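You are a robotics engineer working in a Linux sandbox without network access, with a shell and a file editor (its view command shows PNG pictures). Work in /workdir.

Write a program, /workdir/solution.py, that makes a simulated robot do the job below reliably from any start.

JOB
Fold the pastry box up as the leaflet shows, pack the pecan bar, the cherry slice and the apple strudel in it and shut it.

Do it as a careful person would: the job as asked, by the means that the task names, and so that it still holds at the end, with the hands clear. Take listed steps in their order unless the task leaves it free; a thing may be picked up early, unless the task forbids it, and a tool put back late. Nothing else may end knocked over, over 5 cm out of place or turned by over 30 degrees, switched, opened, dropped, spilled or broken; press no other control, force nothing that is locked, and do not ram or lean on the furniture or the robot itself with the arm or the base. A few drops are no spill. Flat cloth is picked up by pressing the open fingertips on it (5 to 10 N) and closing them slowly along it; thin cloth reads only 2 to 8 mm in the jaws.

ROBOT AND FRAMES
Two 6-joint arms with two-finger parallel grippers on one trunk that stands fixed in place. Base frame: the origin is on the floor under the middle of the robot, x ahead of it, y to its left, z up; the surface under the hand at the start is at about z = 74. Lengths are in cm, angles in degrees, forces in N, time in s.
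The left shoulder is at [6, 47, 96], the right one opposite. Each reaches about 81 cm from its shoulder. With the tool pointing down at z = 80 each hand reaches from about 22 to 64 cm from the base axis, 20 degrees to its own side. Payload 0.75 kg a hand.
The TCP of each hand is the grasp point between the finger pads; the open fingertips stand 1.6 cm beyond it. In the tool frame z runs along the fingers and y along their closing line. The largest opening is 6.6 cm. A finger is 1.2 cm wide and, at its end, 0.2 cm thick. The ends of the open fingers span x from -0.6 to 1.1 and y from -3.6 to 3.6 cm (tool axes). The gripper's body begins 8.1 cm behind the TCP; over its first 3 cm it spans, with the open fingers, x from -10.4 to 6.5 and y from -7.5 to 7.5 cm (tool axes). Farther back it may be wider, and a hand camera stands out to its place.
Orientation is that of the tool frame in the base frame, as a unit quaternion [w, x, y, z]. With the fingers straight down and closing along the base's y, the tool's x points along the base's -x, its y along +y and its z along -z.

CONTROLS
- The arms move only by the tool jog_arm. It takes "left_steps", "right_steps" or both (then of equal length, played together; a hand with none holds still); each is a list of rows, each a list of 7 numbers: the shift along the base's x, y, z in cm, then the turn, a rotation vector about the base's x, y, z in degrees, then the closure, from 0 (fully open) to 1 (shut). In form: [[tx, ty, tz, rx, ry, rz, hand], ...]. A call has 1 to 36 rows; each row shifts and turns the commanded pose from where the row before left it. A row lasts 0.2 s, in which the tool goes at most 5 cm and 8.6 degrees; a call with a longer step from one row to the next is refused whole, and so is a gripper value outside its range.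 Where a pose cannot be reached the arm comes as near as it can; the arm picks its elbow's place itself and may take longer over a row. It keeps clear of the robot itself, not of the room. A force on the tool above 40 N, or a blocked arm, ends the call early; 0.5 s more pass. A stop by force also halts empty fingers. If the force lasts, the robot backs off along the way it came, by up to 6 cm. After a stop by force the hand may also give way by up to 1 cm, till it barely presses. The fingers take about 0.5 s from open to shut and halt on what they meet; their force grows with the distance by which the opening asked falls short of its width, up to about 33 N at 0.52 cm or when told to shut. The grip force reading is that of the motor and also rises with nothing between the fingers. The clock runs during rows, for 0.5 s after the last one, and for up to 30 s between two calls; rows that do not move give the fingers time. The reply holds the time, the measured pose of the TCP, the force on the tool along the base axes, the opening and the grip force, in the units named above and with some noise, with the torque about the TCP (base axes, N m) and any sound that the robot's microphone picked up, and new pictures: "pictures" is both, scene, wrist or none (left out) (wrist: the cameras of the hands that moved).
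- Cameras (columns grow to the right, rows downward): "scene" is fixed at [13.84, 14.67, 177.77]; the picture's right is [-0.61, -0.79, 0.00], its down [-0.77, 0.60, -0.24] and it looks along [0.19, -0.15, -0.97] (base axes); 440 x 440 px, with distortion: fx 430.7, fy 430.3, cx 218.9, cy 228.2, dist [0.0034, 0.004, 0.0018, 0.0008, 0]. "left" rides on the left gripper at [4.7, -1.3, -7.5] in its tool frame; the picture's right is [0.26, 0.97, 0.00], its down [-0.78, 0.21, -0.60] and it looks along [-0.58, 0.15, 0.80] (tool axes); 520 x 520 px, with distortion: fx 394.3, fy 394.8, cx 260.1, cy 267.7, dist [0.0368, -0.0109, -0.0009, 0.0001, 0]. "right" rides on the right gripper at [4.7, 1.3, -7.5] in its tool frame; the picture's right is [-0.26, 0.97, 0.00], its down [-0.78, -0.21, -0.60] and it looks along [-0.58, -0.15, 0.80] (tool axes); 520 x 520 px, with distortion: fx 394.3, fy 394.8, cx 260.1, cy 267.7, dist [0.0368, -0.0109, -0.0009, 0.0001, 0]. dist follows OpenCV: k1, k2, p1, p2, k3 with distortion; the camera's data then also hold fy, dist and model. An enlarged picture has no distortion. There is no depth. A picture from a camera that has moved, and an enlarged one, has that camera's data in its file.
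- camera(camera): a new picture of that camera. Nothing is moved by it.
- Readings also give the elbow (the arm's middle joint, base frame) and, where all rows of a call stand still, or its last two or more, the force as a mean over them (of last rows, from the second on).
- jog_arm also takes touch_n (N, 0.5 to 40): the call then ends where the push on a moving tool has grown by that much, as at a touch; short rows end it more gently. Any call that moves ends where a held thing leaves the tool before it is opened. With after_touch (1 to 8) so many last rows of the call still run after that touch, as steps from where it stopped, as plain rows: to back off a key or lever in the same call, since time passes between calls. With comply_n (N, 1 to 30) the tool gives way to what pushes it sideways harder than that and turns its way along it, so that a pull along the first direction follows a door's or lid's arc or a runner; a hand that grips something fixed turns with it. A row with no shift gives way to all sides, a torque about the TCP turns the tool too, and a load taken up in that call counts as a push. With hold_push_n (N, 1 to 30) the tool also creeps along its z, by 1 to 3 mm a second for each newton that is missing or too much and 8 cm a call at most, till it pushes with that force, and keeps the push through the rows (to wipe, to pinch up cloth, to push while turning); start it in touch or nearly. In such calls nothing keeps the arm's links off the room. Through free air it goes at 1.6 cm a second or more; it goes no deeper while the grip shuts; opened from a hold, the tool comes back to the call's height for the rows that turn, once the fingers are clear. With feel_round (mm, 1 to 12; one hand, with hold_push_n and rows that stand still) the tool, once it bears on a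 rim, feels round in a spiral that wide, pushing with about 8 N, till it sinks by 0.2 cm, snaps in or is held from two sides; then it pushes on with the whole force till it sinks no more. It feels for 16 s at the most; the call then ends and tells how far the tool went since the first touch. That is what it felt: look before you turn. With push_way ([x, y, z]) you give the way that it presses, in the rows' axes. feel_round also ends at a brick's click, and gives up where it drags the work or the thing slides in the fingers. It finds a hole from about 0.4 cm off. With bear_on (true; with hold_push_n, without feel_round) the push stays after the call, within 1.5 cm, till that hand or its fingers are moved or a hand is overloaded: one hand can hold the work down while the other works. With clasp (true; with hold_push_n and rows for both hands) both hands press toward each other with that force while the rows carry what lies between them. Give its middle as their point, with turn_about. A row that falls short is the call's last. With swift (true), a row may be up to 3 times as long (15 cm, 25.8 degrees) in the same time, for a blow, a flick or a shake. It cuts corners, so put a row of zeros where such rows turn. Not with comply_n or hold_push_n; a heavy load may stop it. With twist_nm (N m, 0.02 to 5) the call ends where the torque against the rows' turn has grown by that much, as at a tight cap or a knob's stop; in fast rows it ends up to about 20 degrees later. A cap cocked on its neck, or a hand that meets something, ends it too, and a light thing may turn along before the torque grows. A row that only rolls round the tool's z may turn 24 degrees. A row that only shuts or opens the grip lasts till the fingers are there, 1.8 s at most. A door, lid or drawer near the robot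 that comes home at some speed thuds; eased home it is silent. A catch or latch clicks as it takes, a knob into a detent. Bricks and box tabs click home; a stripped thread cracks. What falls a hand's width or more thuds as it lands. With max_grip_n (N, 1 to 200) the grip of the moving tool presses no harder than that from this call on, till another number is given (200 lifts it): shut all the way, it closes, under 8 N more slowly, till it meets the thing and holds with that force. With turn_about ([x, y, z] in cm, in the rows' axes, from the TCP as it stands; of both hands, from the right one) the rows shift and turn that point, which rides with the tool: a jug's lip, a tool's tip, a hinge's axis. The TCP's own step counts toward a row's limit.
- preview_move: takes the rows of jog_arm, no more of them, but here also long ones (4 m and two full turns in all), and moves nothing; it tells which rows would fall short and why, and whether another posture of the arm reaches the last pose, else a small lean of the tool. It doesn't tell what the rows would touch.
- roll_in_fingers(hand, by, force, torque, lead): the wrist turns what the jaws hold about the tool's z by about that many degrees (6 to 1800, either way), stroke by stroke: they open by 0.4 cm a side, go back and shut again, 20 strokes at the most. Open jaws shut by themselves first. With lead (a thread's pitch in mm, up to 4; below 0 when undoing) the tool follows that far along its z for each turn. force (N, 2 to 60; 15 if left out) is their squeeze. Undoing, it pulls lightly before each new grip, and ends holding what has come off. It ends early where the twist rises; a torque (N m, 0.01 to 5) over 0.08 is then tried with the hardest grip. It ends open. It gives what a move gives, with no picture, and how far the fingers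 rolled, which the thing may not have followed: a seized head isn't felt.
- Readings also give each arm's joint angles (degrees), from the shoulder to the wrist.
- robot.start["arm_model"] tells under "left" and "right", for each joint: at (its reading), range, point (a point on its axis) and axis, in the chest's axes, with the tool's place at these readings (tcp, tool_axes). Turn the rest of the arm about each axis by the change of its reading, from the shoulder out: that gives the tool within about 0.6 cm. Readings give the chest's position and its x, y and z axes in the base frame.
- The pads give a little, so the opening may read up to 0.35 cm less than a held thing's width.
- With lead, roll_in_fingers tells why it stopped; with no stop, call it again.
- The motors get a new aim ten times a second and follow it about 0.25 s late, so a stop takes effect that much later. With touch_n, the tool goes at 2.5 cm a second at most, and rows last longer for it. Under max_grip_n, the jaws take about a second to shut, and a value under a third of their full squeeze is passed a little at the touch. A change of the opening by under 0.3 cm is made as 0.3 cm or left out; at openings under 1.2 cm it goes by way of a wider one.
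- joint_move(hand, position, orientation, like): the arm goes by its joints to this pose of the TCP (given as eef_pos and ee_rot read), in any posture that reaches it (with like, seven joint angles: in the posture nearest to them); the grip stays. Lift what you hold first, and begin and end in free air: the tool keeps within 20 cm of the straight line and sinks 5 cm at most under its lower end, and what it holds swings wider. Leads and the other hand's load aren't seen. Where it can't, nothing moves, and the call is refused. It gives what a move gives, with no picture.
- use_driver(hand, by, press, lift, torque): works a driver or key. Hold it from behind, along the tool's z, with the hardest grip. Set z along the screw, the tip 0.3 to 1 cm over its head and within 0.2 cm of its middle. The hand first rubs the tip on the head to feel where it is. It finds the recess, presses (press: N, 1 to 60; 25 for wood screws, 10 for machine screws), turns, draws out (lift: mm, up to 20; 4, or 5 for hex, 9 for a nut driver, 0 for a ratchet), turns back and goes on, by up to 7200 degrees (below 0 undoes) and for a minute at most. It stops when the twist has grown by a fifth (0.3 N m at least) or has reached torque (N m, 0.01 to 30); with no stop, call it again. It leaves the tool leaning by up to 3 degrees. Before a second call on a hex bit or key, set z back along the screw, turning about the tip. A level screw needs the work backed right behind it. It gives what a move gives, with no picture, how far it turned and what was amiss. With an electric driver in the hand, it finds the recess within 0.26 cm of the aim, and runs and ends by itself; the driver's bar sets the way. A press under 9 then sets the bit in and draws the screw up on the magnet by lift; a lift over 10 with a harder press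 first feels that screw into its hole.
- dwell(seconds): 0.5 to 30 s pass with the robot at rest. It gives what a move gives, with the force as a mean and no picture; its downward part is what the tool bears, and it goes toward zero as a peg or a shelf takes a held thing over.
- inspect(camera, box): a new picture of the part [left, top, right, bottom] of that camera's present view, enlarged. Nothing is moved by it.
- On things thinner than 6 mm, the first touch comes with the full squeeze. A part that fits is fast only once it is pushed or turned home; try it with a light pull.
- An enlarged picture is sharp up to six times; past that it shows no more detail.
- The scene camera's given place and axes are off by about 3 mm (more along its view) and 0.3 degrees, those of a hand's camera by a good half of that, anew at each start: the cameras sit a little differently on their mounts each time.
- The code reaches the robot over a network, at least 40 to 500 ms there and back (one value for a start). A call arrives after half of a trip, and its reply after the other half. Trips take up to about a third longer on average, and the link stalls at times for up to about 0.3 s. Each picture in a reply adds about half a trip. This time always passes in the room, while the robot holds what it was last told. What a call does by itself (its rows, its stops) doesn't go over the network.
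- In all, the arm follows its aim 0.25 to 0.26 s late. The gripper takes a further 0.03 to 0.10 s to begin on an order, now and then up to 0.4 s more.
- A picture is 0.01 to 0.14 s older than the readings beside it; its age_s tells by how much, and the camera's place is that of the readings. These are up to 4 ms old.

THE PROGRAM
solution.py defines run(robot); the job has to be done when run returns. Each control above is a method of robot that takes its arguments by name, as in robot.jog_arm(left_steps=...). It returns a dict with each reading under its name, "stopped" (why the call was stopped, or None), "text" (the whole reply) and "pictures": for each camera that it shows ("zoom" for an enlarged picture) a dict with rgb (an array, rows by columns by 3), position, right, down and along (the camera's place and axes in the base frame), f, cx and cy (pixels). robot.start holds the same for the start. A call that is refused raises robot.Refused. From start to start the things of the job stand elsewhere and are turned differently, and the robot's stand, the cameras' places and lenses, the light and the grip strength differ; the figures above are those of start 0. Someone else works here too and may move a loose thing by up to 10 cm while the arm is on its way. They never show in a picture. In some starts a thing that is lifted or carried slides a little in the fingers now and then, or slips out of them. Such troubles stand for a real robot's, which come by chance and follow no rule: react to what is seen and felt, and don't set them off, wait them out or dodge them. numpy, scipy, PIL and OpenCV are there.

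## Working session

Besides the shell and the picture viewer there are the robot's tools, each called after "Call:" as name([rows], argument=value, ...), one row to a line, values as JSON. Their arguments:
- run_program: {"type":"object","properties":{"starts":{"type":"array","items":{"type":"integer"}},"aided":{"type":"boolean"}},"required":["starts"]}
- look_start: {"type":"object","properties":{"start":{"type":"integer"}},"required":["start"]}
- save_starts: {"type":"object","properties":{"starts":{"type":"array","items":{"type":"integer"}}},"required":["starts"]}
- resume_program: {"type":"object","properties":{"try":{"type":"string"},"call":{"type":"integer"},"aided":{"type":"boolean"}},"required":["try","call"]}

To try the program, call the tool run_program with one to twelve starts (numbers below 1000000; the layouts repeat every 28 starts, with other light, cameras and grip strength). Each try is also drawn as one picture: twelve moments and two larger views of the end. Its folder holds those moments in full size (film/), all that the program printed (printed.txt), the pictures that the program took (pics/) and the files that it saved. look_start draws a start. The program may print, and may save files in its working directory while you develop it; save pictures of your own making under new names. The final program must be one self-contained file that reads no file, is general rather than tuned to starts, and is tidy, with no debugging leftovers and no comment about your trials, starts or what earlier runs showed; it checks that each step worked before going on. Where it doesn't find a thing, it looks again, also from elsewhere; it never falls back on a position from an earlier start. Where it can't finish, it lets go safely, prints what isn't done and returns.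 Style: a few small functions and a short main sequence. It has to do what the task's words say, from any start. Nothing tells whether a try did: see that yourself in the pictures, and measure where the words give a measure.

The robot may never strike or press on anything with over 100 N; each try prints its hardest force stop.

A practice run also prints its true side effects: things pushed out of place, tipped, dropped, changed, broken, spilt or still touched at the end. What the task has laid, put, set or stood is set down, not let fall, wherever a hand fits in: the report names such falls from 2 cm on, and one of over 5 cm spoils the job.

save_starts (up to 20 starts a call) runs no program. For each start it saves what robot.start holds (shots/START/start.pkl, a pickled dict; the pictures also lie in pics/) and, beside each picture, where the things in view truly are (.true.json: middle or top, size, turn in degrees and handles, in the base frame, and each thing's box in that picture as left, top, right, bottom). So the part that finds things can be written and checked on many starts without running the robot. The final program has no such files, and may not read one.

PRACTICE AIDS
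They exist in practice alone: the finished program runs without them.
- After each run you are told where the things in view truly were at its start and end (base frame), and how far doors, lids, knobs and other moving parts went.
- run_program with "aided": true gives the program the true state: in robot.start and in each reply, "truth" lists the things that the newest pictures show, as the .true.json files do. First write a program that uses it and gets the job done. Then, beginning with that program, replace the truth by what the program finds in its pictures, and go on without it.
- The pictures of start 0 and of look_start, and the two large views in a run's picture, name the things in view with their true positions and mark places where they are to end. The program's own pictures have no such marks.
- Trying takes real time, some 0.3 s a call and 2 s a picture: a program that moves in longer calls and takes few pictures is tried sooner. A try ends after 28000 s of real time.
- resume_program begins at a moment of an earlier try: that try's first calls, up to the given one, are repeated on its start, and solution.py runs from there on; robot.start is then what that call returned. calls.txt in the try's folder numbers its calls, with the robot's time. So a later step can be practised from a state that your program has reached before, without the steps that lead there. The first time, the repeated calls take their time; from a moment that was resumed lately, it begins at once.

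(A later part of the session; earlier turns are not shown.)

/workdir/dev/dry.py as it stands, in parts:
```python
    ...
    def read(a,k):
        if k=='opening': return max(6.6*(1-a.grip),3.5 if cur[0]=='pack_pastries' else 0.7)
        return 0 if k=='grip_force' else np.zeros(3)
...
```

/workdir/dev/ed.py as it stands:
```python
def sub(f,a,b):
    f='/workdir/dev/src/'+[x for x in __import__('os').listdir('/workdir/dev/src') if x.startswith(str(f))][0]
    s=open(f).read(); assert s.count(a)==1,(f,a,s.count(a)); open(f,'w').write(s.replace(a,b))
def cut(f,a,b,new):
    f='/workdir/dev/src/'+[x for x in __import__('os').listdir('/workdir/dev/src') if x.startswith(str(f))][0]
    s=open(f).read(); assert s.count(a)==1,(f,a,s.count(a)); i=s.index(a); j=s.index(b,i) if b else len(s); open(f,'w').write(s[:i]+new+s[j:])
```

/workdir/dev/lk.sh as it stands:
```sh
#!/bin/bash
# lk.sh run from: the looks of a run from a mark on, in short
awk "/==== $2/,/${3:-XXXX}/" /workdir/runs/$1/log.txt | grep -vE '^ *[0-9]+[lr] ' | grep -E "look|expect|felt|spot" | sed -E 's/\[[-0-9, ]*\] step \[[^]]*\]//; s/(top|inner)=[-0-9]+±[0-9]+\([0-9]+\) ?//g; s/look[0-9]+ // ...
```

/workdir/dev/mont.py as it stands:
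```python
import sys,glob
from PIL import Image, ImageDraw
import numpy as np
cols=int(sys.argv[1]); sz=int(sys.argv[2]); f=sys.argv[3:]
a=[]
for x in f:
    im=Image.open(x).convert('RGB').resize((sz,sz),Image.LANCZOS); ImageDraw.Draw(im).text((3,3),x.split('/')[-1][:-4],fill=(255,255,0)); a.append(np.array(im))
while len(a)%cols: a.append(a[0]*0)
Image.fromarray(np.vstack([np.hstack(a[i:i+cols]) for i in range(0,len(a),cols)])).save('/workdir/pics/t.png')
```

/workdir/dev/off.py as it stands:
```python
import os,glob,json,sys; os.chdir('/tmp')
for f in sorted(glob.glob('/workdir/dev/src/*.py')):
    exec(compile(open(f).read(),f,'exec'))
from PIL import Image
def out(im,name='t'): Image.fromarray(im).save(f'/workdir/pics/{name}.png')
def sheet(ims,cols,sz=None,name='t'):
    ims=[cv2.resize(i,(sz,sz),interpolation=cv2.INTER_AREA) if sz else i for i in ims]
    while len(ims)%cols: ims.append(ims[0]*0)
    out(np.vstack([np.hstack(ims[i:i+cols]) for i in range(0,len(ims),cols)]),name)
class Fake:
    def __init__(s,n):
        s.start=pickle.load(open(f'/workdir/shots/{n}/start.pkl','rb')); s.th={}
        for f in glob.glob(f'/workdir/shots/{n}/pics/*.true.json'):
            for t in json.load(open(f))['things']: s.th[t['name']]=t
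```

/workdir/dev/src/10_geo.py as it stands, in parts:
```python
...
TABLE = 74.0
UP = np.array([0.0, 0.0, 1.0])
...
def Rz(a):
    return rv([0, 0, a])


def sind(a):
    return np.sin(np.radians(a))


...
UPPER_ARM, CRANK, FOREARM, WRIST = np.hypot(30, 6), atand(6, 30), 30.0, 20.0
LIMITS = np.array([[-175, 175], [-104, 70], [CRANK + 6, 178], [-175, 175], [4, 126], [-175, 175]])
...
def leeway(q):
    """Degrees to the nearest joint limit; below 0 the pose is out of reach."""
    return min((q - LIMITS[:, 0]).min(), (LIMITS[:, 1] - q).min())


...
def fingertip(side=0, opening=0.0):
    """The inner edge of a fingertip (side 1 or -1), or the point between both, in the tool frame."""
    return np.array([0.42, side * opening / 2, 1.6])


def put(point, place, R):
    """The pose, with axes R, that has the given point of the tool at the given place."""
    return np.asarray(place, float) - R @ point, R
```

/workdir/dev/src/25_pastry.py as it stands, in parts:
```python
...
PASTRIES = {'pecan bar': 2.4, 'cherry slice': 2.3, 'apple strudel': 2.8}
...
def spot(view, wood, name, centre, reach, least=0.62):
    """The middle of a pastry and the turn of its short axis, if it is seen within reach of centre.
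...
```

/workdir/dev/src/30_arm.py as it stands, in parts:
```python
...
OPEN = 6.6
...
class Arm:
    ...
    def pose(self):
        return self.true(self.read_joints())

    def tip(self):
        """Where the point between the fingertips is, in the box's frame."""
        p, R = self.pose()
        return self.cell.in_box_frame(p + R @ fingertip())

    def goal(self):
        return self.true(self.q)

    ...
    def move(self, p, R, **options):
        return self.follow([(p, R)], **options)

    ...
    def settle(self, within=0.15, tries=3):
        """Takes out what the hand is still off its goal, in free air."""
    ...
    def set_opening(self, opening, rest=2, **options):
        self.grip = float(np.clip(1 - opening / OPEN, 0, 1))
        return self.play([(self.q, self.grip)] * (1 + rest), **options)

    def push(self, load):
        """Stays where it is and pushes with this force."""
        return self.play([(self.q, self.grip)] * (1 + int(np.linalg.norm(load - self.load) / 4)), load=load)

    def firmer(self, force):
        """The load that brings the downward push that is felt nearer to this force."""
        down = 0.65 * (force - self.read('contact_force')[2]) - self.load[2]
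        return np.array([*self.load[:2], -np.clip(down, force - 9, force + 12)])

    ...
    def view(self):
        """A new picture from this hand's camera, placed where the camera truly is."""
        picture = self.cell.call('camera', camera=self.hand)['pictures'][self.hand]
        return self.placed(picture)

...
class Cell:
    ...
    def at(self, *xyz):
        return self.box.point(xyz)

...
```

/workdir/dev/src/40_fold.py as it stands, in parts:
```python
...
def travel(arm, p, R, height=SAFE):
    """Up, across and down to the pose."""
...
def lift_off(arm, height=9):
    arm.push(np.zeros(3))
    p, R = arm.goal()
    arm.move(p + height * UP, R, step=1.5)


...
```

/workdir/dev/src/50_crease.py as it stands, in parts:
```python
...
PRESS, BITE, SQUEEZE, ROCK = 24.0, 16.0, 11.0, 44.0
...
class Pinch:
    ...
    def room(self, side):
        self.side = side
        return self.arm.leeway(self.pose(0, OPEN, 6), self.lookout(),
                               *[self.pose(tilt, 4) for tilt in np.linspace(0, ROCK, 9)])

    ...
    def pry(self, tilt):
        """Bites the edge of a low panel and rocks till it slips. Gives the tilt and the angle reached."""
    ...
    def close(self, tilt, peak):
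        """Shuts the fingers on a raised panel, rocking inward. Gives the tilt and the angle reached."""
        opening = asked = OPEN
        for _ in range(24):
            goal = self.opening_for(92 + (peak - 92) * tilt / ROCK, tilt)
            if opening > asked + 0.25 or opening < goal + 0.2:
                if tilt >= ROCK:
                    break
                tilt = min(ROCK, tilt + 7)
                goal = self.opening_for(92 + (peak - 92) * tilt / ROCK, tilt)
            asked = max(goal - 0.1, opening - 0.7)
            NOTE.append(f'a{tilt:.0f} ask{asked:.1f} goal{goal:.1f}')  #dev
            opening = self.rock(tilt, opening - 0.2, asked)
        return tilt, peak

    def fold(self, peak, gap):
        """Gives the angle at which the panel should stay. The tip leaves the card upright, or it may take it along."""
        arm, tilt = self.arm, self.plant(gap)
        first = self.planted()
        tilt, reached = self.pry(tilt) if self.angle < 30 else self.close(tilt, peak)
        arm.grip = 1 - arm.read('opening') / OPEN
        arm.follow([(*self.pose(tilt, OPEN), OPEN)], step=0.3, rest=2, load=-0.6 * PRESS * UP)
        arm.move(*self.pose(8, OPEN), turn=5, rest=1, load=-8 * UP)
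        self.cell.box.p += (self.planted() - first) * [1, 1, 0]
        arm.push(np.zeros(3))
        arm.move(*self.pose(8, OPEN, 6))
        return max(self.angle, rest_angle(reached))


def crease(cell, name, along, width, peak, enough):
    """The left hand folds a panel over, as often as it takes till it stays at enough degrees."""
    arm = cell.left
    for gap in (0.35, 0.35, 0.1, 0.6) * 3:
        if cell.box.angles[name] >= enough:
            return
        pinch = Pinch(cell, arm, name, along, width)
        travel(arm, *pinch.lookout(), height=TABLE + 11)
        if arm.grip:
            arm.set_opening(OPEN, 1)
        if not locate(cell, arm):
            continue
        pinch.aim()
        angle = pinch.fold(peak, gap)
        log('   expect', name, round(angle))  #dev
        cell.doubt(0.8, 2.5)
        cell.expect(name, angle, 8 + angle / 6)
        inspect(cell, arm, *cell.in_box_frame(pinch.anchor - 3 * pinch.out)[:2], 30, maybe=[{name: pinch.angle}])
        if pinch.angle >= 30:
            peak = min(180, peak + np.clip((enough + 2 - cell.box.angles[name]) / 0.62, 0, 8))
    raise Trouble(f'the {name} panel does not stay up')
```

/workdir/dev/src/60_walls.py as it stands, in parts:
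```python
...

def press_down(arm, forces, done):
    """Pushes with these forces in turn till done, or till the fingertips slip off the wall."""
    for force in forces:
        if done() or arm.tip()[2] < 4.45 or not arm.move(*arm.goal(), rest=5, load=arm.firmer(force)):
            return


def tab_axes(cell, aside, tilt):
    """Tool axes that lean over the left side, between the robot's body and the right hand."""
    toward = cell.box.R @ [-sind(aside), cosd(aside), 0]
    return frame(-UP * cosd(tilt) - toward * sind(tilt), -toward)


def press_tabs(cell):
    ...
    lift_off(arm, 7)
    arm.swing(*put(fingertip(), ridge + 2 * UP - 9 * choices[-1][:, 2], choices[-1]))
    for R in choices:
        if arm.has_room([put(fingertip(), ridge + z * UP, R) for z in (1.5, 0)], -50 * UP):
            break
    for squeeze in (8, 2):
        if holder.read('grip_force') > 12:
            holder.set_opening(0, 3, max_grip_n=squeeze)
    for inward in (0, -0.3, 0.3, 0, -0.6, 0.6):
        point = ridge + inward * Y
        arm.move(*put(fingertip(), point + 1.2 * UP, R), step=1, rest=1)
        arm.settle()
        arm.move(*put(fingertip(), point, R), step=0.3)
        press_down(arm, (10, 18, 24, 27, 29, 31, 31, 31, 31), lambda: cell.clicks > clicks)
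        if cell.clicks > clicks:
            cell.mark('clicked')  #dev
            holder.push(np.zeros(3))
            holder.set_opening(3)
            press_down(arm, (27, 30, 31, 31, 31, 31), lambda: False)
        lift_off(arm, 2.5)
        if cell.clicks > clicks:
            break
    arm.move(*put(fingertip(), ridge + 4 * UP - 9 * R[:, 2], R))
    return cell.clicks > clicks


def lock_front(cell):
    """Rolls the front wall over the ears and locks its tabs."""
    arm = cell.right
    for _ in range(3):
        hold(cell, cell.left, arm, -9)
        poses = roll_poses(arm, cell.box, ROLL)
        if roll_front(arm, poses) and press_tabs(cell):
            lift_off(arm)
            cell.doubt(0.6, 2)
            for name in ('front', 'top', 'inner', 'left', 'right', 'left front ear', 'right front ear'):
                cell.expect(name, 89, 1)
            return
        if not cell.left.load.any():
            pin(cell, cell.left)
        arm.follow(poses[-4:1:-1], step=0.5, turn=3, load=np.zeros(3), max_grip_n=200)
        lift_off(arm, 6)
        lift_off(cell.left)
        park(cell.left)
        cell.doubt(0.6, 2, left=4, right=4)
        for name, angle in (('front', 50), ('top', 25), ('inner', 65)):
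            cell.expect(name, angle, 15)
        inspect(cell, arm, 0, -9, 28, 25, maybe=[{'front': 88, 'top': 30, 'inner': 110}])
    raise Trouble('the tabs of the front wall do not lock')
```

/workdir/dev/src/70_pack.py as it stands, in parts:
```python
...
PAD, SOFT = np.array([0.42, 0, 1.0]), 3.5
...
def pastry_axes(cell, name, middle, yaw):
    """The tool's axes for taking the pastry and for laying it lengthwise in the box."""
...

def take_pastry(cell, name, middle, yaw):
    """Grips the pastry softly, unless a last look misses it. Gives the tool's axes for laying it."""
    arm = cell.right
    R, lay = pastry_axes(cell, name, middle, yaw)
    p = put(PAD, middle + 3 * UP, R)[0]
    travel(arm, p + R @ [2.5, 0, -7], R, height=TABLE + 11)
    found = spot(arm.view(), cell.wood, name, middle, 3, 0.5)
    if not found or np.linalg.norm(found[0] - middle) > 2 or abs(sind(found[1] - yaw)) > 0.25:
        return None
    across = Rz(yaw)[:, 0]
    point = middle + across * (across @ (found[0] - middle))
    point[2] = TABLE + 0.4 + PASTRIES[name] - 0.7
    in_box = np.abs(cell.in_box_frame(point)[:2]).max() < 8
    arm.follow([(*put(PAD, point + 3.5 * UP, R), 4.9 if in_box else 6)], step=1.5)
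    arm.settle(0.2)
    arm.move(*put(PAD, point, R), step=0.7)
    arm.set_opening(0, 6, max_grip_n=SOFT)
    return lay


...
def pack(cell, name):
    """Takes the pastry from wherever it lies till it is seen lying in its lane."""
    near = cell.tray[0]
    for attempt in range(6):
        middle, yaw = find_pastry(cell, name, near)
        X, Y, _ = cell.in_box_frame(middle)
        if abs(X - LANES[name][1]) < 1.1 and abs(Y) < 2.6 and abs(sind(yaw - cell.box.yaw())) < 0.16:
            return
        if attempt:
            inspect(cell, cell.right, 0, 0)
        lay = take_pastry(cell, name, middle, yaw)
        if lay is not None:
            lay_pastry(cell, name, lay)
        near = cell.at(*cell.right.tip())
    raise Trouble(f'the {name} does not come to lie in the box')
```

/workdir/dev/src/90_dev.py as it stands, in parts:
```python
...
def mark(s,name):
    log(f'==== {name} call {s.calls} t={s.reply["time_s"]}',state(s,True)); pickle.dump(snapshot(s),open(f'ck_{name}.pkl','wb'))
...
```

```bash
cd /workdir/runs; echo "## 4"; awk '/==== placed/,/==== fold_front/' 083_start4/log.txt | cut -c1-170 | sed -n '16,200p' | awk 'NR<45 || NR>85' ; echo; grep -E '^ *(9[0-9]|10[0-3]|8[89])[lr] ' 083_start7/log.txt | cut -c1-130
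```

```text
## 4
472r 2.9,-18.2,4.3 e-0.1,-0.1,-0.1 F1,0,2 w5.01/0   
473r 3.2,-8.4,6.2 e0.2,-0.0,0.3 F-7,-10,5 w4.95/0  front=93.2 top=8.9 inner=34.0 LFE=102.8 RFE=100.3 
474r 3.2,-8.1,4.4 e0.2,-0.1,0.1 F-4,-5,12 w4.86/2  front=94.4 top=14.9 inner=59.3 left=75.5 LFE=109.1 right=74.9 RFE=106.4 
475r 3.2,-8.0,4.2 e0.2,-0.0,-0.1 F0,1,16 w4.92/4  top=14.4 inner=64.4 LFE=108.5 right=75.9 RFE=107.3 
476r 3.2,-8.1,4.1 e0.2,-0.1,-0.3 F-0,2,16 w4.95/4  top=13.3 inner=69.0 left=76.4 right=76.6 
477r 3.2,-8.1,3.9 e0.2,-0.1,-0.4 F3,5,18 w4.92/5  inner=72.5 left=77.4 LFE=109.0 right=77.5 RFE=107.8 
478r 3.2,-8.1,3.8 e0.2,-0.1,-0.5 F-3,-0,18 w4.95/6  front=93.6 top=12.6 inner=76.6 left=78.5 right=78.5 
479r 3.2,-8.2,3.7 e0.2,-0.2,-0.6 F0,1,20 w5.01/6  inner=78.4 left=79.1 right=79.1 
480r 3.2,-8.2,3.6 e0.2,-0.2,-0.7 F-5,-2,20 w5.01/7  front=93.1 inner=80.7 left=80.0 right=79.9 
481r 3.2,-8.2,3.6 e0.2,-0.2,-0.7 F-0,3,21 w5.01/6  front=92.8 top=12.2 inner=83.5 left=81.0 LFE=108.2 right=80.8 RFE=107.1 
482r 3.2,-8.3,3.5 e0.2,-0.3,-0.9 F-2,3,24 w5.01/7  front=92.3 inner=86.9 left=82.2 LFE=107.6 right=82.0 RFE=106.4 
483r 3.2,-8.4,3.4 e0.2,-0.4,-0.9 F-2,1,23 w4.98/6  front=92.0 inner=89.4 left=83.2 LFE=106.8 right=82.9 RFE=105.6 
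484r 3.2,-8.4,3.3 e0.2,-0.4,-1.0 F-2,2,24 w4.98/6  front=91.7 inner=92.2 left=84.1 LFE=105.9 right=83.7 RFE=104.7 
485r 2.7,-8.1,1.7 e-0.3,-0.1,-0.8 F-7,-7,5 w3.51/1  front=90.2 top=15.9 inner=127.3 left=86.2 LFE=89.7 right=86.2 RFE=89.7 
486r 2.7,-8.2,1.3 e-0.3,0.3,-0.2 F-3,-3,8 w1.53/5  front=90.5 top=43.5 inner=123.2 left=87.2 right=87.2 
487r 2.7,-8.5,1.1 e-0.3,0.0,-0.4 F-8,-11,9 w0.87/19  top=57.0 inner=121.8 left=87.5 right=87.5 
488l 0.5,5.6,0.6 e0.4,-0.3,0.3 F-4,3,6 w0.15/0  top=59.3 inner=120.1 
489l 0.2,6.0,7.2 e0.1,0.1,-0.1 F2,-2,-6 w0.12/0  top=60.0 inner=119.4 
490l -8.7,-1.7,11.6 e3.4,3.1,-1.7 F5,-8,-3 w0.12/0  top=60.5 inner=118.9 z74.3 tilt1 
491l -11.5,-5.1,13.6 e0.1,-0.0,0.0 F2,-10,-3 w0.12/0   z74.3 tilt1 
   room every row is in reach
493r 2.7,-8.5,1.1 e-0.3,0.0,-0.4 F-2,-1,8 w0.84/18   z74.3 tilt1 
494r 2.7,-8.5,1.1 e-0.3,0.1,-0.4 F-1,-1,8 w0.84/18   z74.3 tilt1 
495l -6.2,-8.2,6.3 e0.0,0.1,-0.0 F-3,8,3 w0.12/0   z74.3 tilt1 
496l -6.0,-8.2,5.4 e0.1,-0.0,0.3 F-3,9,5 w0.12/0   z74.4 tilt1 
497l -6.0,-8.4,5.4 e0.2,-0.2,0.3 F-2,3,7 w0.09/0  top=61.0 inner=118.5 z74.5 tilt2 
498l -6.0,-8.4,5.3 e0.2,-0.2,0.2 F-1,4,13 w0.00/0   z74.5 tilt2 
499l -6.0,-8.5,5.2 e0.2,-0.2,0.1 F-2,2,19 w0.00/0  top=61.9 inner=117.6 z74.5 tilt2 
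500l -6.1,-8.4,5.2 e0.1,-0.2,0.1 F-1,2,22 w0.00/0  top=62.8 inner=116.9 z74.4 tilt2 
501l -6.1,-8.4,5.2 e0.1,-0.2,0.1 F-1,-1,26 w0.00/0  top=64.0 inner=115.7 z74.4 tilt2 
502l -6.1,-8.4,5.2 e0.1,-0.2,0.1 F-1,1,28 w0.00/0  top=66.1 inner=113.8 z74.4 tilt1 
503l -6.1,-8.4,5.2 e0.1,-0.1,0.1 F-2,4,29 w0.00/0  top=68.3 inner=111.7 z74.3 tilt1 
504l -6.1,-8.4,5.1 e0.1,-0.1,0.0 F1,-3,30 w0.00/0  top=71.0 inner=109.1 z74.3 tilt1 
505l -6.1,-8.4,5.1 e0.1,-0.1,0.0 F-0,-1,30 w0.00/0  top=73.9 inner=106.3 z74.3 tilt1 
506l -6.0,-8.3,5.1 e0.2,-0.1,0.0 F-1,5,3 w0.06/0  front=89.5 top=83.9 inner=96.6 left=88.9 right=88.9  heard: click, click
507l -5.9,-8.2,7.5 e0.3,0.1,-0.1 F2,-3,-5 w0.12/0   
508l -11.8,-6.6,15.8 e0.0,0.0,-0.1 F3,-9,-4 w0.12/0   
509r 2.8,-8.5,0.9 e-0.2,0.0,-0.6 F-9,-12,-1 w0.96/3   z74.4 tilt0 
510r 2.8,-8.5,9.6 e-0.1,0.0,-0.9 F1,1,-6 w1.05/3  top=83.6 z82.4 tilt5 
511r 2.9,-8.4,11.6 e-0.1,0.1,-0.8 F1,1,-5 w1.05/4   @39.8,9.9,0 z84.3 tilt5 
512r -10.2,-33.5,23.2 e-0.5,10.5,-3.2 F-5,-5,-1 w2.58/0  top=82.3 LBE=94.2 @26.8,-14.8,-21 z79.7 tilt26 stopped in row 13 (right hand): the force on the tool passed its l
==== fold_front call 512 t=1008.8 front=89.4 top=82.3 inner=96.7 left=88.9 LFE=89.6 LBE=94.2 right=88.9 RFE=89.6 RBE=93.6 @26.8,-14.8,-21 z79.7 tilt26

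89l -9.8,0.0,1.1 e0.1,0.0,-0.1 F1,-2,4 w6.59/0   
90l -10.0,0.1,0.9 e-0.1,0.1,-0.3 F7,-7,-6 w6.59/0   
91l -10.0,0.0,1.1 e-0.1,0.0,-0.1 F0,-0,-5 w6.59/0   
92l -9.8,-0.2,0.6 e0.1,-0.2,0.2 F-3,3,3 w6.59/0   
93l -9.8,-0.1,0.1 e0.1,-0.1,-0.3 F1,-1,19 w6.59/0   
94l -9.8,-0.1,0.1 e0.2,-0.1,-0.3 F-3,-2,19 w6.50/0   
95l -9.2,0.1,0.1 e0.5,0.1,-0.3 F-1,-1,18 w4.62/7  left=47.4 
96l -8.9,0.1,0.2 e0.0,0.1,-0.3 F-9,3,24 w3.96/0  left=62.6 
97l -9.9,0.1,0.4 e0.0,0.1,-0.3 F4,-3,3 w6.60/0  left=31.7 
98l -9.9,0.1,0.5 e-0.0,0.1,-0.3 F-5,4,6 w6.58/0   
99l -9.8,-0.1,0.5 e-0.0,0.1,-0.2 F-3,3,1 w6.59/0   
100l -9.7,-0.2,6.6 e0.0,0.1,-0.1 F0,-1,-5 w6.60/0   
101l -9.7,-0.2,12.4 e0.1,0.1,-0.0 F1,0,-6 w6.60/0   
102l -6.9,2.7,21.5 e-0.2,-0.1,0.1 F-9,8,-3 w6.60/0   
```

```bash
cd /workdir/runs; python3 /workdir/dev/mont.py 4 340 $(ls 083_start12/fit_07[01]* | sed -n '2,5p') $(ls 083_start3/fit_07[01]* | sed -n '2,5p')
```

```text
(no output)
```

View /workdir/pics/t.png

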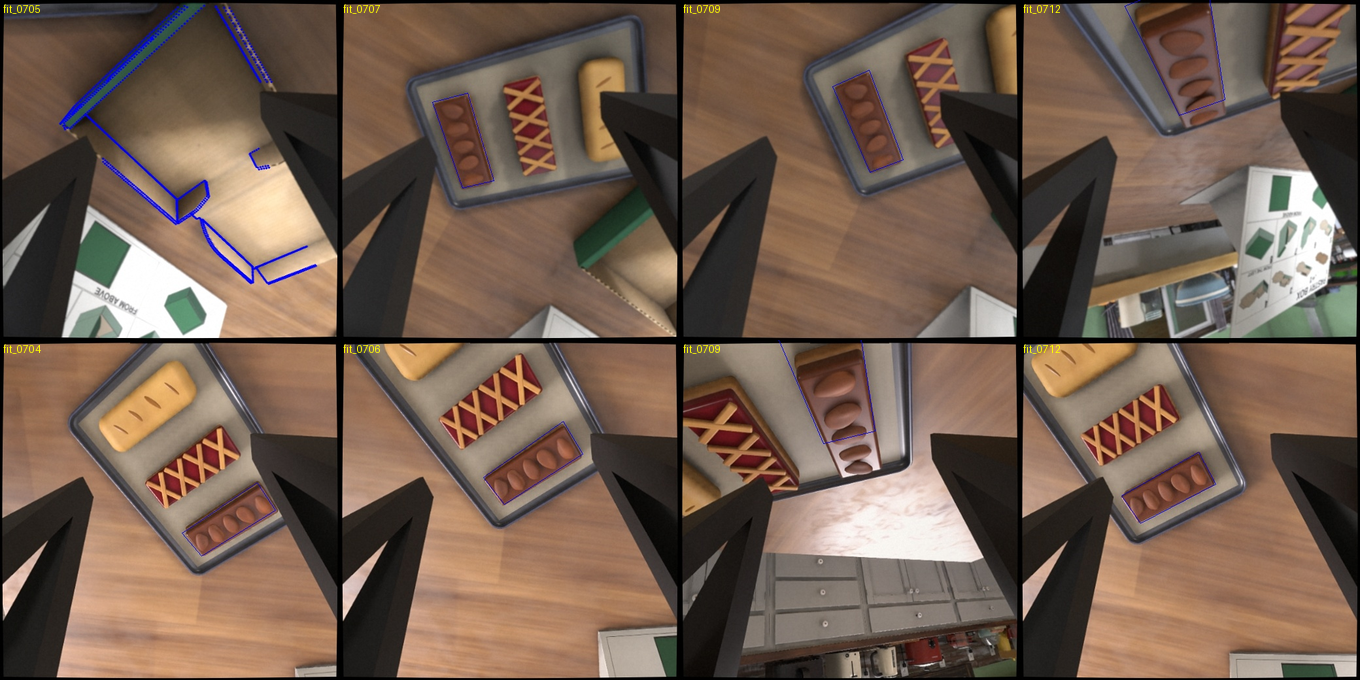

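```bash
cd /workdir/dev; ./lk.sh 083_start1 fold_front | sed -E 's/flap=[^ ]* ?//g; s/q=//g' | cut -c1-200 | tail -15; cd ../runs; awk '/==== fold_front/,0' 083_start1/log.txt | grep -E '^ *(7[0-4][0-9])[lr] ' | cut -c1-120 | tail -34
```

```text
exp left wing 30 644 0.66 173 err [ 0.5 0.1 -0.2] LW=29±3(30) 646 0.71 73 err [ 0.5 0.1 -0.3] LW=29±2(30) 
exp left wing 29 661 0.62 172 err [ 0.5 0.2 -0.3] LW=32±3(34) 663 0.63 86 err [ 0.5 0.2 -0.3] LW=33±2(34) 
exp left wing 86 688 0.68 175 err [0.4 0.2 0.6] 690 0.60 178 err [0.4 0.2 0.6] 
exp right wing 0 710 0.65 178 err [0.6 0.2 1. ] RW=1±3(0) 712 0.60 176 err [0.5 0.2 0.7] RW=1±2(0) 
exp right wing 2 734 0.66 178 err [0.6 0.2 0.1] RW=3±3(3) 736 0.61 181 err [ 0.5 0.2 -0.2] RW=3±2(3) 
exp right wing 22 761 0.67 142 err [0.5 0.2 0.2] RW=13±6(17) 763 0.61 180 err [ 0.4 0.2 -0. ] RW=14±4(17) 
exp right wing 29 787 0.65 166 err [0.6 0.2 0.6] RW=27±9(32) 789 0.62 184 err [0.5 0.2 0.4] RW=25±6(32) 
exp right wing 25 802 0.65 174 err [0.6 0.2 0.7] RW=25±10(34) 804 0.62 184 err [0.6 0.3 0.4] RW=24±6(34) 
exp right wing 24 817 0.65 166 err [0.6 0.2 0.8] RW=20±8(35) 819 0.62 181 err [0.6 0.2 0.6] RW=21±5(35) 
exp right wing 21 840 0.64 168 err [0.6 0.2 0.2] RW=22±9(36) 842 0.62 174 err [ 0.5 0.2 -0.1] RFE=88±1(90) RW=21±5(36) 
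exp right wing 21 861 0.64 165 err [0.6 0.2 0.3] RFE=88±1(90) RW=18±7(36) 863 0.62 178 err [ 0.6 0.2 -0. ] RFE=88±1(90) RW=19±4(36) 
exp right wing 19 881 0.63 167 err [0.6 0.2 0.2] RFE=88±1(90) RW=18±7(36) 883 0.62 179 err [ 0.5 0.2 -0.1] RFE=88±1(90) RW=19±4(36) 
exp right wing 19 905 0.65 164 err [0.6 0.2 0.4] RFE=88±1(90) RW=16±6(36) 907 0.62 176 err [0.6 0.2 0.2] RFE=88±1(90) RW=17±4(36) 
exp right wing 17 928 0.66 154 err [ 0.5 0.1 -0. ] RFE=88±1(90) RW=14±6(36) 930 0.62 175 err [ 0.5 0.1 -0.3] RFE=88±1(90) RW=16±4(36) 
exp right wing 16 952 0.65 163 err [0.6 0.2 0.2] RFE=88±1(90) RW=15±6(36)
714l 8.8,23.1,1.0 e0.0,0.1,-0.2 F-2,1,2 w6.57/0   
715l 8.8,23.2,1.0 e0.0,0.2,-0.1 F-3,2,-4 w6.57/0   
716l 8.9,23.1,1.0 e0.0,0.1,-0.2 F13,-5,-5 w6.57/0   
717l 8.8,23.0,0.4 e0.0,0.0,0.0 F1,0,3 w6.57/0   
718l 8.8,23.0,0.3 e0.0,0.0,-0.1 F4,-1,25 w6.51/0   
719l 8.8,23.0,0.3 e0.0,0.0,-0.1 F-4,2,23 w6.49/0   
720l 8.8,23.0,0.2 e0.0,0.0,-0.1 F-4,2,22 w6.47/0   
721l 8.8,23.0,0.2 e0.0,0.0,-0.1 F-3,1,21 w6.51/0   
722l 8.8,23.0,0.1 e0.0,0.0,-0.0 F-5,2,22 w6.51/0   
723l 8.8,23.1,0.1 e0.0,0.1,-0.0 F-10,3,23 w6.53/0   
724l 8.7,23.1,0.1 e-0.1,0.1,-0.0 F5,-0,19 w6.43/0   
725l 8.3,23.1,0.1 e-0.2,0.1,-0.1 F-0,2,19 w6.07/13   
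726l 8.4,23.1,0.4 e-0.1,0.1,-0.1 F14,-3,24 w6.03/13  RW=10.0 
727l 7.4,23.0,0.5 e-1.0,0.0,-0.3 F-2,2,29 w4.03/1  RW=2.7 
728l 8.3,23.0,0.8 e-0.5,0.0,-0.1 F-8,3,20 w6.59/0   
729l 8.4,23.0,0.7 e-0.4,-0.0,-0.1 F-13,6,15 w6.59/0   
730l 9.1,23.0,0.8 e-0.1,-0.1,0.0 F-3,1,2 w6.59/0   
731l 9.1,23.1,6.6 e-0.0,0.0,-0.2 F0,-0,-6 w6.59/0   
732l 9.2,23.1,12.3 e0.0,0.0,-0.1 F0,-0,-5 w6.59/0   
733l -1.0,24.9,21.4 e0.1,-0.0,-0.1 F2,-1,-6 w6.59/0   
735l 3.8,22.9,12.4 e0.1,-0.1,0.2 F7,-4,0 w6.59/0   
737l 8.8,22.9,1.3 e-0.0,-0.1,0.2 F2,-0,4 w6.59/0   
738l 8.7,23.0,1.0 e-0.1,-0.0,-0.2 F-10,5,2 w6.59/0   
739l 8.8,23.0,0.9 e-0.0,0.0,-0.3 F8,-4,-4 w6.59/0   
740l 8.7,23.1,1.0 e-0.1,0.1,-0.1 F12,-5,-5 w6.59/0   
741l 8.8,23.0,0.6 e-0.0,0.0,0.2 F-0,-0,3 w6.59/0   
742l 8.7,23.0,0.3 e-0.1,0.0,-0.1 F4,-1,25 w6.53/0   
743l 8.7,23.0,0.3 e-0.1,0.0,-0.1 F-5,2,21 w6.53/0   
744l 8.7,23.0,0.2 e-0.1,0.0,-0.1 F-2,1,20 w6.53/0   
745l 8.7,23.0,0.1 e-0.1,0.0,-0.1 F-6,2,22 w6.55/0   
746l 8.7,23.0,0.1 e-0.1,0.0,-0.1 F-6,2,23 w6.57/0   
747l 8.7,23.0,0.1 e-0.1,0.0,-0.1 F-8,2,22 w6.57/0   
748l 8.7,23.0,0.1 e-0.1,0.0,-0.1 F-7,5,22 w6.59/0   
749l 8.5,23.1,0.1 e-0.0,0.1,-0.1 F14,-4,15 w6.09/14   
```

```bash
cd /workdir/runs; for s in 2 10; do awk '/==== raised/,0' 083_start$s/log.txt | sed -E 's/\[[-0-9, ]*\] step \[[^]]*\]//; s/(top|inner|front|L.E|R.E)=[^ ]* ?//g' | cut -c1-190; done
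```

```text
==== raised call 850 t=1626.7 back=15.8 lid=8.7 flap=93.5 left=88.9 LW=85.2 right=88.9 RW=85.2 @41.9,2.5,2
851l -8.3,9.3,13.6 e-0.2,0.1,-0.1 F-4,11,0 w4.06/0   
852l -8.4,9.3,17.1 e-0.3,0.1,-0.6 F1,-2,-4 w4.06/0   
853l -1.3,33.2,18.0 e-0.9,-3.1,-0.0 F8,1,-2 w4.06/0   
854l -0.1,36.2,18.2 e-0.1,-0.1,0.1 F8,1,-2 w4.06/0   
855l -0.1,36.1,18.2 e-0.1,-0.1,0.2 F8,2,-3 w0.20/0   
856l 0.1,13.8,13.0 e0.1,5.0,5.1 F-6,4,2 w0.20/0  lid=6.1 @43.0,1.2,0 
857l 0.2,9.3,7.9 e0.2,0.4,0.2 F-6,4,2 w0.20/0  back=79.8 lid=6.7 
858l 0.2,7.8,7.8 e0.2,0.3,0.2 F-7,6,3 w0.20/0  back=90.7 
859l 0.8,7.3,7.9 e0.7,0.8,0.2 F-6,8,3 w0.20/0  lid=13.7 
860l 0.9,5.6,7.6 e0.9,0.9,0.1 F-5,8,3 w0.20/0  lid=36.6 
861l 0.8,3.1,7.6 e0.8,0.7,0.3 F-5,9,4 w0.20/0  lid=58.1 LW=86.6 
862l 0.6,0.6,7.4 e0.6,0.4,0.4 F-6,6,3 w0.20/0  lid=70.1 LW=86.9 RW=86.9 
863r 1.0,-9.1,5.3 e1.0,-1.0,-0.1 F-4,-8,10 w1.07/0  lid=69.6 flap=101.4 
864l 1.0,-0.9,6.7 e1.0,0.6,0.6 F-6,10,7 w0.21/1  lid=78.0 flap=117.1 
865r 1.0,-8.9,5.5 e1.0,-0.9,0.1 F-1,-3,-1 w1.14/0  flap=123.4 
866r 0.1,-16.1,13.0 e0.1,-0.0,-0.4 F8,4,-4 w1.20/0  lid=79.1 flap=95.9 @42.6,0.9,-2 
867l 0.1,-2.5,5.0 e0.1,0.0,0.2 F-5,5,6 w0.20/0  lid=89.7 flap=93.5 LW=87.5 RW=87.5 
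868l 0.0,-2.5,4.7 e0.0,-0.0,-0.1 F1,-1,8 w0.20/0  lid=91.5 left=89.6 right=89.6 
869l 0.1,-2.6,4.8 e0.1,-0.1,-0.1 F-0,-1,-0 w0.20/0   
870l -0.1,-2.5,18.7 e-0.1,-0.0,-0.1 F1,-1,-6 w0.20/0  lid=54.1 RW=86.4 
871r -13.4,-36.2,26.3 e0.1,-0.1,-0.1 F7,4,1 w1.20/0  
872l -4.4,5.4,22.8 e-0.1,-0.1,-0.1 F-3,6,-1 w0.20/0  back=51.7 
873l -4.4,5.4,22.6 e-0.1,-0.1,-0.2 F2,-3,2 w6.59/0   
874   look61 q=0.66 233  err [ 0.2 -0.   0.3] RW=88±6(86)
875l -0.0,7.9,22.5 e0.0,-0.2,0.1 F-11,13,-4 w6.59/0   
876   look62 q=0.70 189  err [ 0.2 -0.   0.2] RW=88±6(86)
877l -14.8,32.3,26.5 e-0.4,-0.4,0.1 F5,-4,1 w6.59/0   
==== shut_box call 877 t=1697.7 back=51.7 lid=54.1 flap=93.5 left=89.6 LW=87.6 right=89.6 RW=86.4 @42.7,0.9,-2
==== end call 879 t 1708.5 back=51.7 lid=54.1 flap=93.5 left=89.6 LW=87.6 right=89.6 RW=86.4 @42.7,0.9,-2
==== raised call 880 t=1622.2 back=17.6 lid=-2.7 flap=93.0 left=89.1 LW=85.0 right=89.1 RW=84.5 @41.9,2.0,-2
881l -8.1,9.6,13.6 e-0.0,0.4,-0.1 F0,1,0 w4.01/0   
882l -8.3,9.2,17.2 e-0.3,-0.0,-0.5 F2,-2,-5 w4.01/0   
883l -0.5,34.6,17.9 e-0.4,-1.7,-0.1 F9,2,-3 w4.01/0   
884l 0.1,36.1,18.0 e0.1,-0.2,-0.1 F9,3,-4 w4.01/0   
885l 0.0,36.1,18.0 e0.0,-0.2,-0.0 F0,1,-3 w0.48/0   
886l 0.1,13.6,13.0 e0.1,4.8,5.1 F-5,2,-1 w0.20/0  back=68.6 lid=6.1 
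887l 0.3,9.1,7.9 e0.2,0.2,0.1 F-7,5,2 w0.20/0  back=89.6 lid=6.5 
888l 0.9,8.3,7.7 e0.9,0.9,0.2 F-7,8,5 w0.20/0  back=90.7 lid=16.9 
889l 0.9,7.5,7.7 e0.9,1.1,0.1 F-8,8,3 w0.20/0  lid=28.8 
890l 0.9,5.7,7.6 e0.9,1.0,0.1 F-7,10,4 w0.20/0  lid=49.1 LW=85.7 RW=85.7 
891l 0.6,2.9,7.6 e0.6,0.5,0.3 F-6,8,3 w0.20/0  lid=66.5 LW=86.9 RW=86.9 
892l 0.3,0.5,7.4 e0.3,0.3,0.4 F-7,6,3 w0.20/0  lid=74.3 
893r -0.1,-8.1,5.2 e-0.0,-0.1,-0.2 F-3,-2,6 w1.16/0  flap=104.3 
894l 0.7,-1.0,6.7 e0.7,0.6,0.6 F-7,9,7 w0.20/0  lid=80.5 flap=112.6 
895r -0.0,-8.2,5.2 e-0.0,-0.1,-0.2 F1,-1,-1 w1.16/0  flap=113.5 
896r -0.1,-16.1,13.5 e-0.1,-0.0,0.0 F7,4,-4 w1.22/0  lid=81.8 flap=95.4 
897l -0.1,-2.7,5.0 e-0.1,-0.2,0.2 F-5,3,6 w0.20/0  lid=90.5 flap=93.1 left=89.3 LW=87.6 right=89.3 RW=87.6 
898l -0.1,-2.7,4.8 e-0.1,-0.2,-0.0 F-4,3,9 w0.20/0  lid=91.5 left=89.6 right=89.6 
899l -0.1,-2.8,4.8 e-0.1,-0.2,0.0 F-4,3,2 w0.20/0   
900l -0.4,-2.6,18.7 e-0.4,-0.1,-0.1 F1,-0,-5 w0.20/0   
901r -11.7,-36.8,26.5 e-0.1,-0.0,0.2 F6,3,1 w1.22/0   
902l -4.7,5.1,22.8 e-0.2,-0.1,-0.0 F-11,13,-4 w0.20/0  
903l -4.7,5.2,22.8 e-0.1,-0.1,-0.0 F3,-4,2 w6.60/0   
904   look64 q=0.68 181  err [0.4 0.4 0.7] flap=88±6(93) RW=88±6(88)
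905l -0.4,6.7,22.8 e-0.3,-0.3,-0.0 F-11,14,-5 w6.60/0   
906   look65 q=0.63 150  err [0.5 0.5 0.6] flap=88±6(93) RW=88±6(88)
907l -13.7,31.0,26.5 e-0.1,-0.2,0.1 F6,-4,2 w6.60/0   
==== shut_box call 907 t=1688.7 back=90.6 lid=91.5 flap=93.0 left=89.6 LW=87.6 right=89.6 RW=87.6 @41.9,2.0,-2
==== end call 909 t 1699.3 back=90.6 lid=91.5 flap=93.0 left=89.6 LW=87.6 right=89.6 RW=87.6 @41.9,2.0,-2
```

```bash
cd /workdir/dev; python3 - <<'E'
from ed import *
sub(10,'''    """Degrees to the nearest joint limit; below 0 the pose is out of reach."""
    return min((q - LIMITS[:, 0]).min(), (LIMITS[:, 1] - q).min())''','''    """Degrees to the nearest joint limit, an almost straight elbow counting for less; below 0 is out of reach."""
    return min((q - LIMITS[:, 0]).min(), (LIMITS[:, 1] - q).min(), ((q[2] - CRANK) ** 2 - 36) / 60)''')
sub(50,"*[self.pose(tilt, 4) for tilt in np.linspace(0, ROCK, 9)])","*[self.pose(tilt, opening) for tilt in np.linspace(0, ROCK, 9) for opening in (1, OPEN)])")
sub(50,'''        tilt, reached = self.pry(tilt) if self.angle < 30 else self.close(tilt, peak)
''','''        tilt, reached = self.pry(tilt) if self.angle < 30 else (tilt, 0)
        if self.angle > 12 and not reached:
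            tilt, reached = self.close(tilt, peak)
''')
sub(50,"        opening = asked = OPEN\n","        opening = asked = self.arm.read('opening')\n")
sub(50,"        if pinch.angle >= 30:\n","        if angle > 60:\n")
cut(60,"    for inward in (0, -0.3","def lock_front",'''    for inward in (0, -0.3, 0.3, 0, -0.6, 0.6):
        press_ridge(arm, ridge + inward * Y, R, (10, 18, 24, 27, 29, 31, 31, 31, 31), lambda: cell.clicks > clicks)
        if cell.clicks > clicks:
            cell.mark('clicked')  #dev
            holder.push(np.zeros(3))
            holder.set_opening(3)
            press_ridge(arm, ridge + inward * Y, R, (10, 18, 24, 28, 31, 31, 31, 31, 31), lambda: False)
            break
    arm.move(*put(fingertip(), ridge + 4 * UP - 9 * R[:, 2], R))
    return cell.clicks > clicks


''')
cut(60,"def press_down","def tab_axes",'''def press_ridge(arm, point, R, forces, done):
    """Pushes on the wall's top with these forces in turn till done, or till the fingertips slip off it."""
    arm.move(*put(fingertip(), point + 1.2 * UP, R), step=1, rest=1)
    arm.settle()
    arm.move(*put(fingertip(), point, R), step=0.3)
    for force in forces:
        if done() or arm.tip()[2] < 4.45 or not arm.move(*arm.goal(), rest=5, load=arm.firmer(force)):
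            break
    lift_off(arm, 2.5)


''')
cut(70,"def take_pastry","    across =",'''def take_pastry(cell, name, middle, yaw, sure):
    """Grips the pastry softly, unless its place is unsure and a last look misses it. Gives the tool's axes for laying it."""
    arm = cell.right
    R, lay = pastry_axes(cell, name, middle, yaw)
    p = put(PAD, middle + 3 * UP, R)[0]
    travel(arm, p + R @ [2.5, 0, -7], R, height=TABLE + 11)
    found = spot(arm.view(), cell.wood, name, middle, 3, 0.4)
    offset = np.abs((found[0] - middle) @ Rz(yaw))[:2] if found else np.inf
    if not sure and (np.any(offset > (1.2, 4.5)) or abs(sind(found[1] - yaw)) > 0.25):
        return None
''')
sub(70,'''    across = Rz(yaw)[:, 0]
    point = middle + across * (across @ (found[0] - middle))
    point[2] = TABLE + 0.4 + PASTRIES[name] - 0.7
''','''    point = np.array([*middle[:2], TABLE + 0.4 + PASTRIES[name] - 0.7])
''')
sub(70,"np.abs((found[0] - middle) @ Rz(yaw))[:2] if found else np.inf","np.abs((found[0] - middle) @ Rz(yaw))[:2] if found else np.full(2, np.inf)")
sub(70,"    near = cell.tray[0]\n","    near, before = cell.tray[0], np.zeros(3)\n")
sub(70,'''        lay = take_pastry(cell, name, middle, yaw)
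''','''        lay = take_pastry(cell, name, middle, yaw, np.linalg.norm(middle - before) < 1)
''')
sub(70,"        near = cell.at(*cell.right.tip())\n","        near, before = cell.at(*cell.right.tip()), middle\n")
E
python3 dry.py 2>&1 | cut -c1-220 | sed -E 's/\([^)]*\) //g' | awk 'NF>1'; grep -h "spot" ../runs/083_start{2,10,19}/log.txt | cut -c1-90 | head -44 | paste - - | sed 's/  */ /g'
```

```text
7 lee:take_pastry=5.1 
12 lee:creaseright wing=3.7 lee:fold_earinner=5.0 tray:lift_front=0.5 
13 lee:creaseright wing=3.7 lee:fold_earinner=5.0 
19 lee:creaseright wing=2.9 lee:fold_earinner=3.4 tray:lift_front=-0.2 
 spot cherry slice 0.93 [ 37. -23.] 164 err [0.4 0.2] -1 z75.5 tilt0	 spot cherry slice 0.94 [ 37. -22.75] 164 err [0.4 0.4] -1 z75.5 tilt0
 spot pecan bar 0.9 [ 44.25 -25. ] 166 err [0.5 0. ] 1 z75.6 tilt0	 spot pecan bar 0.91 [ 44.25 -24.75] 166 err [0.5 0.2] 1 z75.6 tilt0
 spot pecan bar 0.84 [ 43.75 -26. ] 166 err [-0. -1.] 1 z75.6 tilt0	 spot pecan bar 0.88 [45.08 2.82] 0 err [0.1 0.2] 0 z75.5 tilt0
 spot cherry slice 0.94 [ 37. -23.] 166 err [0.4 0.2] 1 z75.5 tilt0	 spot cherry slice 0.89 [ 36.75 -23.5 ] 166 err [ 0.1 -0.3] 1 z75.5 tilt0
 spot cherry slice 0.9 [ 42.47 -24.77] 170 err [0.2 0. ] 1 z75.4 tilt0	 spot cherry slice 0.92 [ 42.47 -24.52] 170 err [0.2 0.3] 1 z75.4 tilt0
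 spot cherry slice 0.9 [ 42.47 -25.02] 168 err [ 0.2 -0.2] -1 z75.4 tilt0	 spot cherry slice 0.89 [41.51 3.37] 2 err [0. 0.2] 0 z75.3 tilt0
 spot apple strudel 0.82 [ 29.75 -21.25] 164 err [0.2 0.1] 1 z75.8 tilt0	 spot apple strudel 0.91 [ 29.75 -21.25] 164 err [0.2 0.1] 1 z75.8 tilt0
 spot apple strudel 0.88 [ 29.75 -21.25] 162 err [0.2 0.1] -1 z75.8 tilt0	 spot apple strudel 0.79 [37.61 2.62] 2 err [0.4 0.4] 1 z75.7 tilt0
 spot cherry slice 0.93 [ 42.5 -33. ] 156 err [0.4 0.3] 1 z75.5 tilt0	 spot cherry slice 0.92 [ 42.5 -33. ] 156 err [0.4 0.3] 1 z75.5 tilt0
 spot pecan bar 0.76 [ 35.75 -29.75] 156 err [0.5 0.6] 1 z75.6 tilt0	 spot pecan bar 0.85 [ 35.75 -29.75] 156 err [0.5 0.6] 1 z75.6 tilt0
 spot pecan bar 0.88 [ 35.75 -30.25] 156 err [0.5 0.1] 1 z75.6 tilt0	 spot pecan bar 0.85 [ 36.14 -29.82] 156 err [0.5 0.6] 0 z75.6 tilt0
 spot pecan bar 0.88 [ 35.89 -30.57] 156 err [ 0.3 -0.2] 0 z75.6 tilt0	 spot pecan bar 0.85 [ 35.52 -30.12] 156 err [0.3 0.5] 1 z75.6 tilt0
 spot pecan bar 0.89 [ 35.77 -30.37] 156 err [0.6 0.2] 1 z75.6 tilt0	 spot pecan bar 0.91 [45.56 2.31] 178 err [0.3 0.5] 0 z75.5 tilt0
 spot cherry slice 0.94 [ 42.5 -32.75] 156 err [0.4 0.5] 1 z75.5 tilt0	 spot cherry slice 0.89 [ 42.75 -33. ] 156 err [0.6 0.3] 1 z75.5 tilt0
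 spot cherry slice 0.73 [41.86 3.1 ] 178 err [-0.1 0.5] 0 z75.4 tilt0	 spot apple strudel 0.84 [ 49.5 -35.75] 152 err [0.7 0.5] -1 z75.8 tilt0
 spot apple strudel 0.9 [ 49.5 -35.75] 154 err [0.7 0.5] 1 z75.8 tilt0	 spot apple strudel 0.88 [ 49.25 -36.25] 154 err [0.5 0. ] 1 z75.8 tilt0
 spot apple strudel 0.79 [37.62 3.01] 176 err [0.2 0.5] -1 z75.7 tilt0	 spot cherry slice 0.18 [ 42.75 -12. ] 162 err [ 0.5 -0.6] -3 z75.5 tilt0
 spot cherry slice 0.92 [ 42. -11.5] 164 err [-0.2 -0.1] -1 z75.5 tilt0	 spot cherry slice 0.93 [ 42. -11.5] 166 err [-0.2 -0.1] 1 z75.5 tilt0
 spot pecan bar 0.61 [34.75 -9.5 ] 166 err [-0.2 0. ] 1 z75.6 tilt0	 spot pecan bar 0.45 [ 42. -11.75] 162 err [ 7. -2.2] -3 z75.6 tilt0
 spot pecan bar 0.69 [34.75 -9.5 ] 166 err [-0.2 0. ] 1 z75.6 tilt0	 spot pecan bar 0.76 [34.75 -9.5 ] 166 err [-0.2 0. ] 1 z75.6 tilt0
 spot pecan bar 0.74 [35.25 -8. ] 164 err [0.2 1.5] -1 z75.6 tilt0	 spot pecan bar 0.79 [34.75 -9.76] 166 err [-0.2 0. ] 1 z75.6 tilt0
 spot pecan bar 0.74 [35.25 -8.01] 164 err [0.3 1.8] -1 z75.6 tilt0	 spot pecan bar 0.75 [43.4 8. ] 168 err [-0.5 0. ] -3 z75.5 tilt0
```

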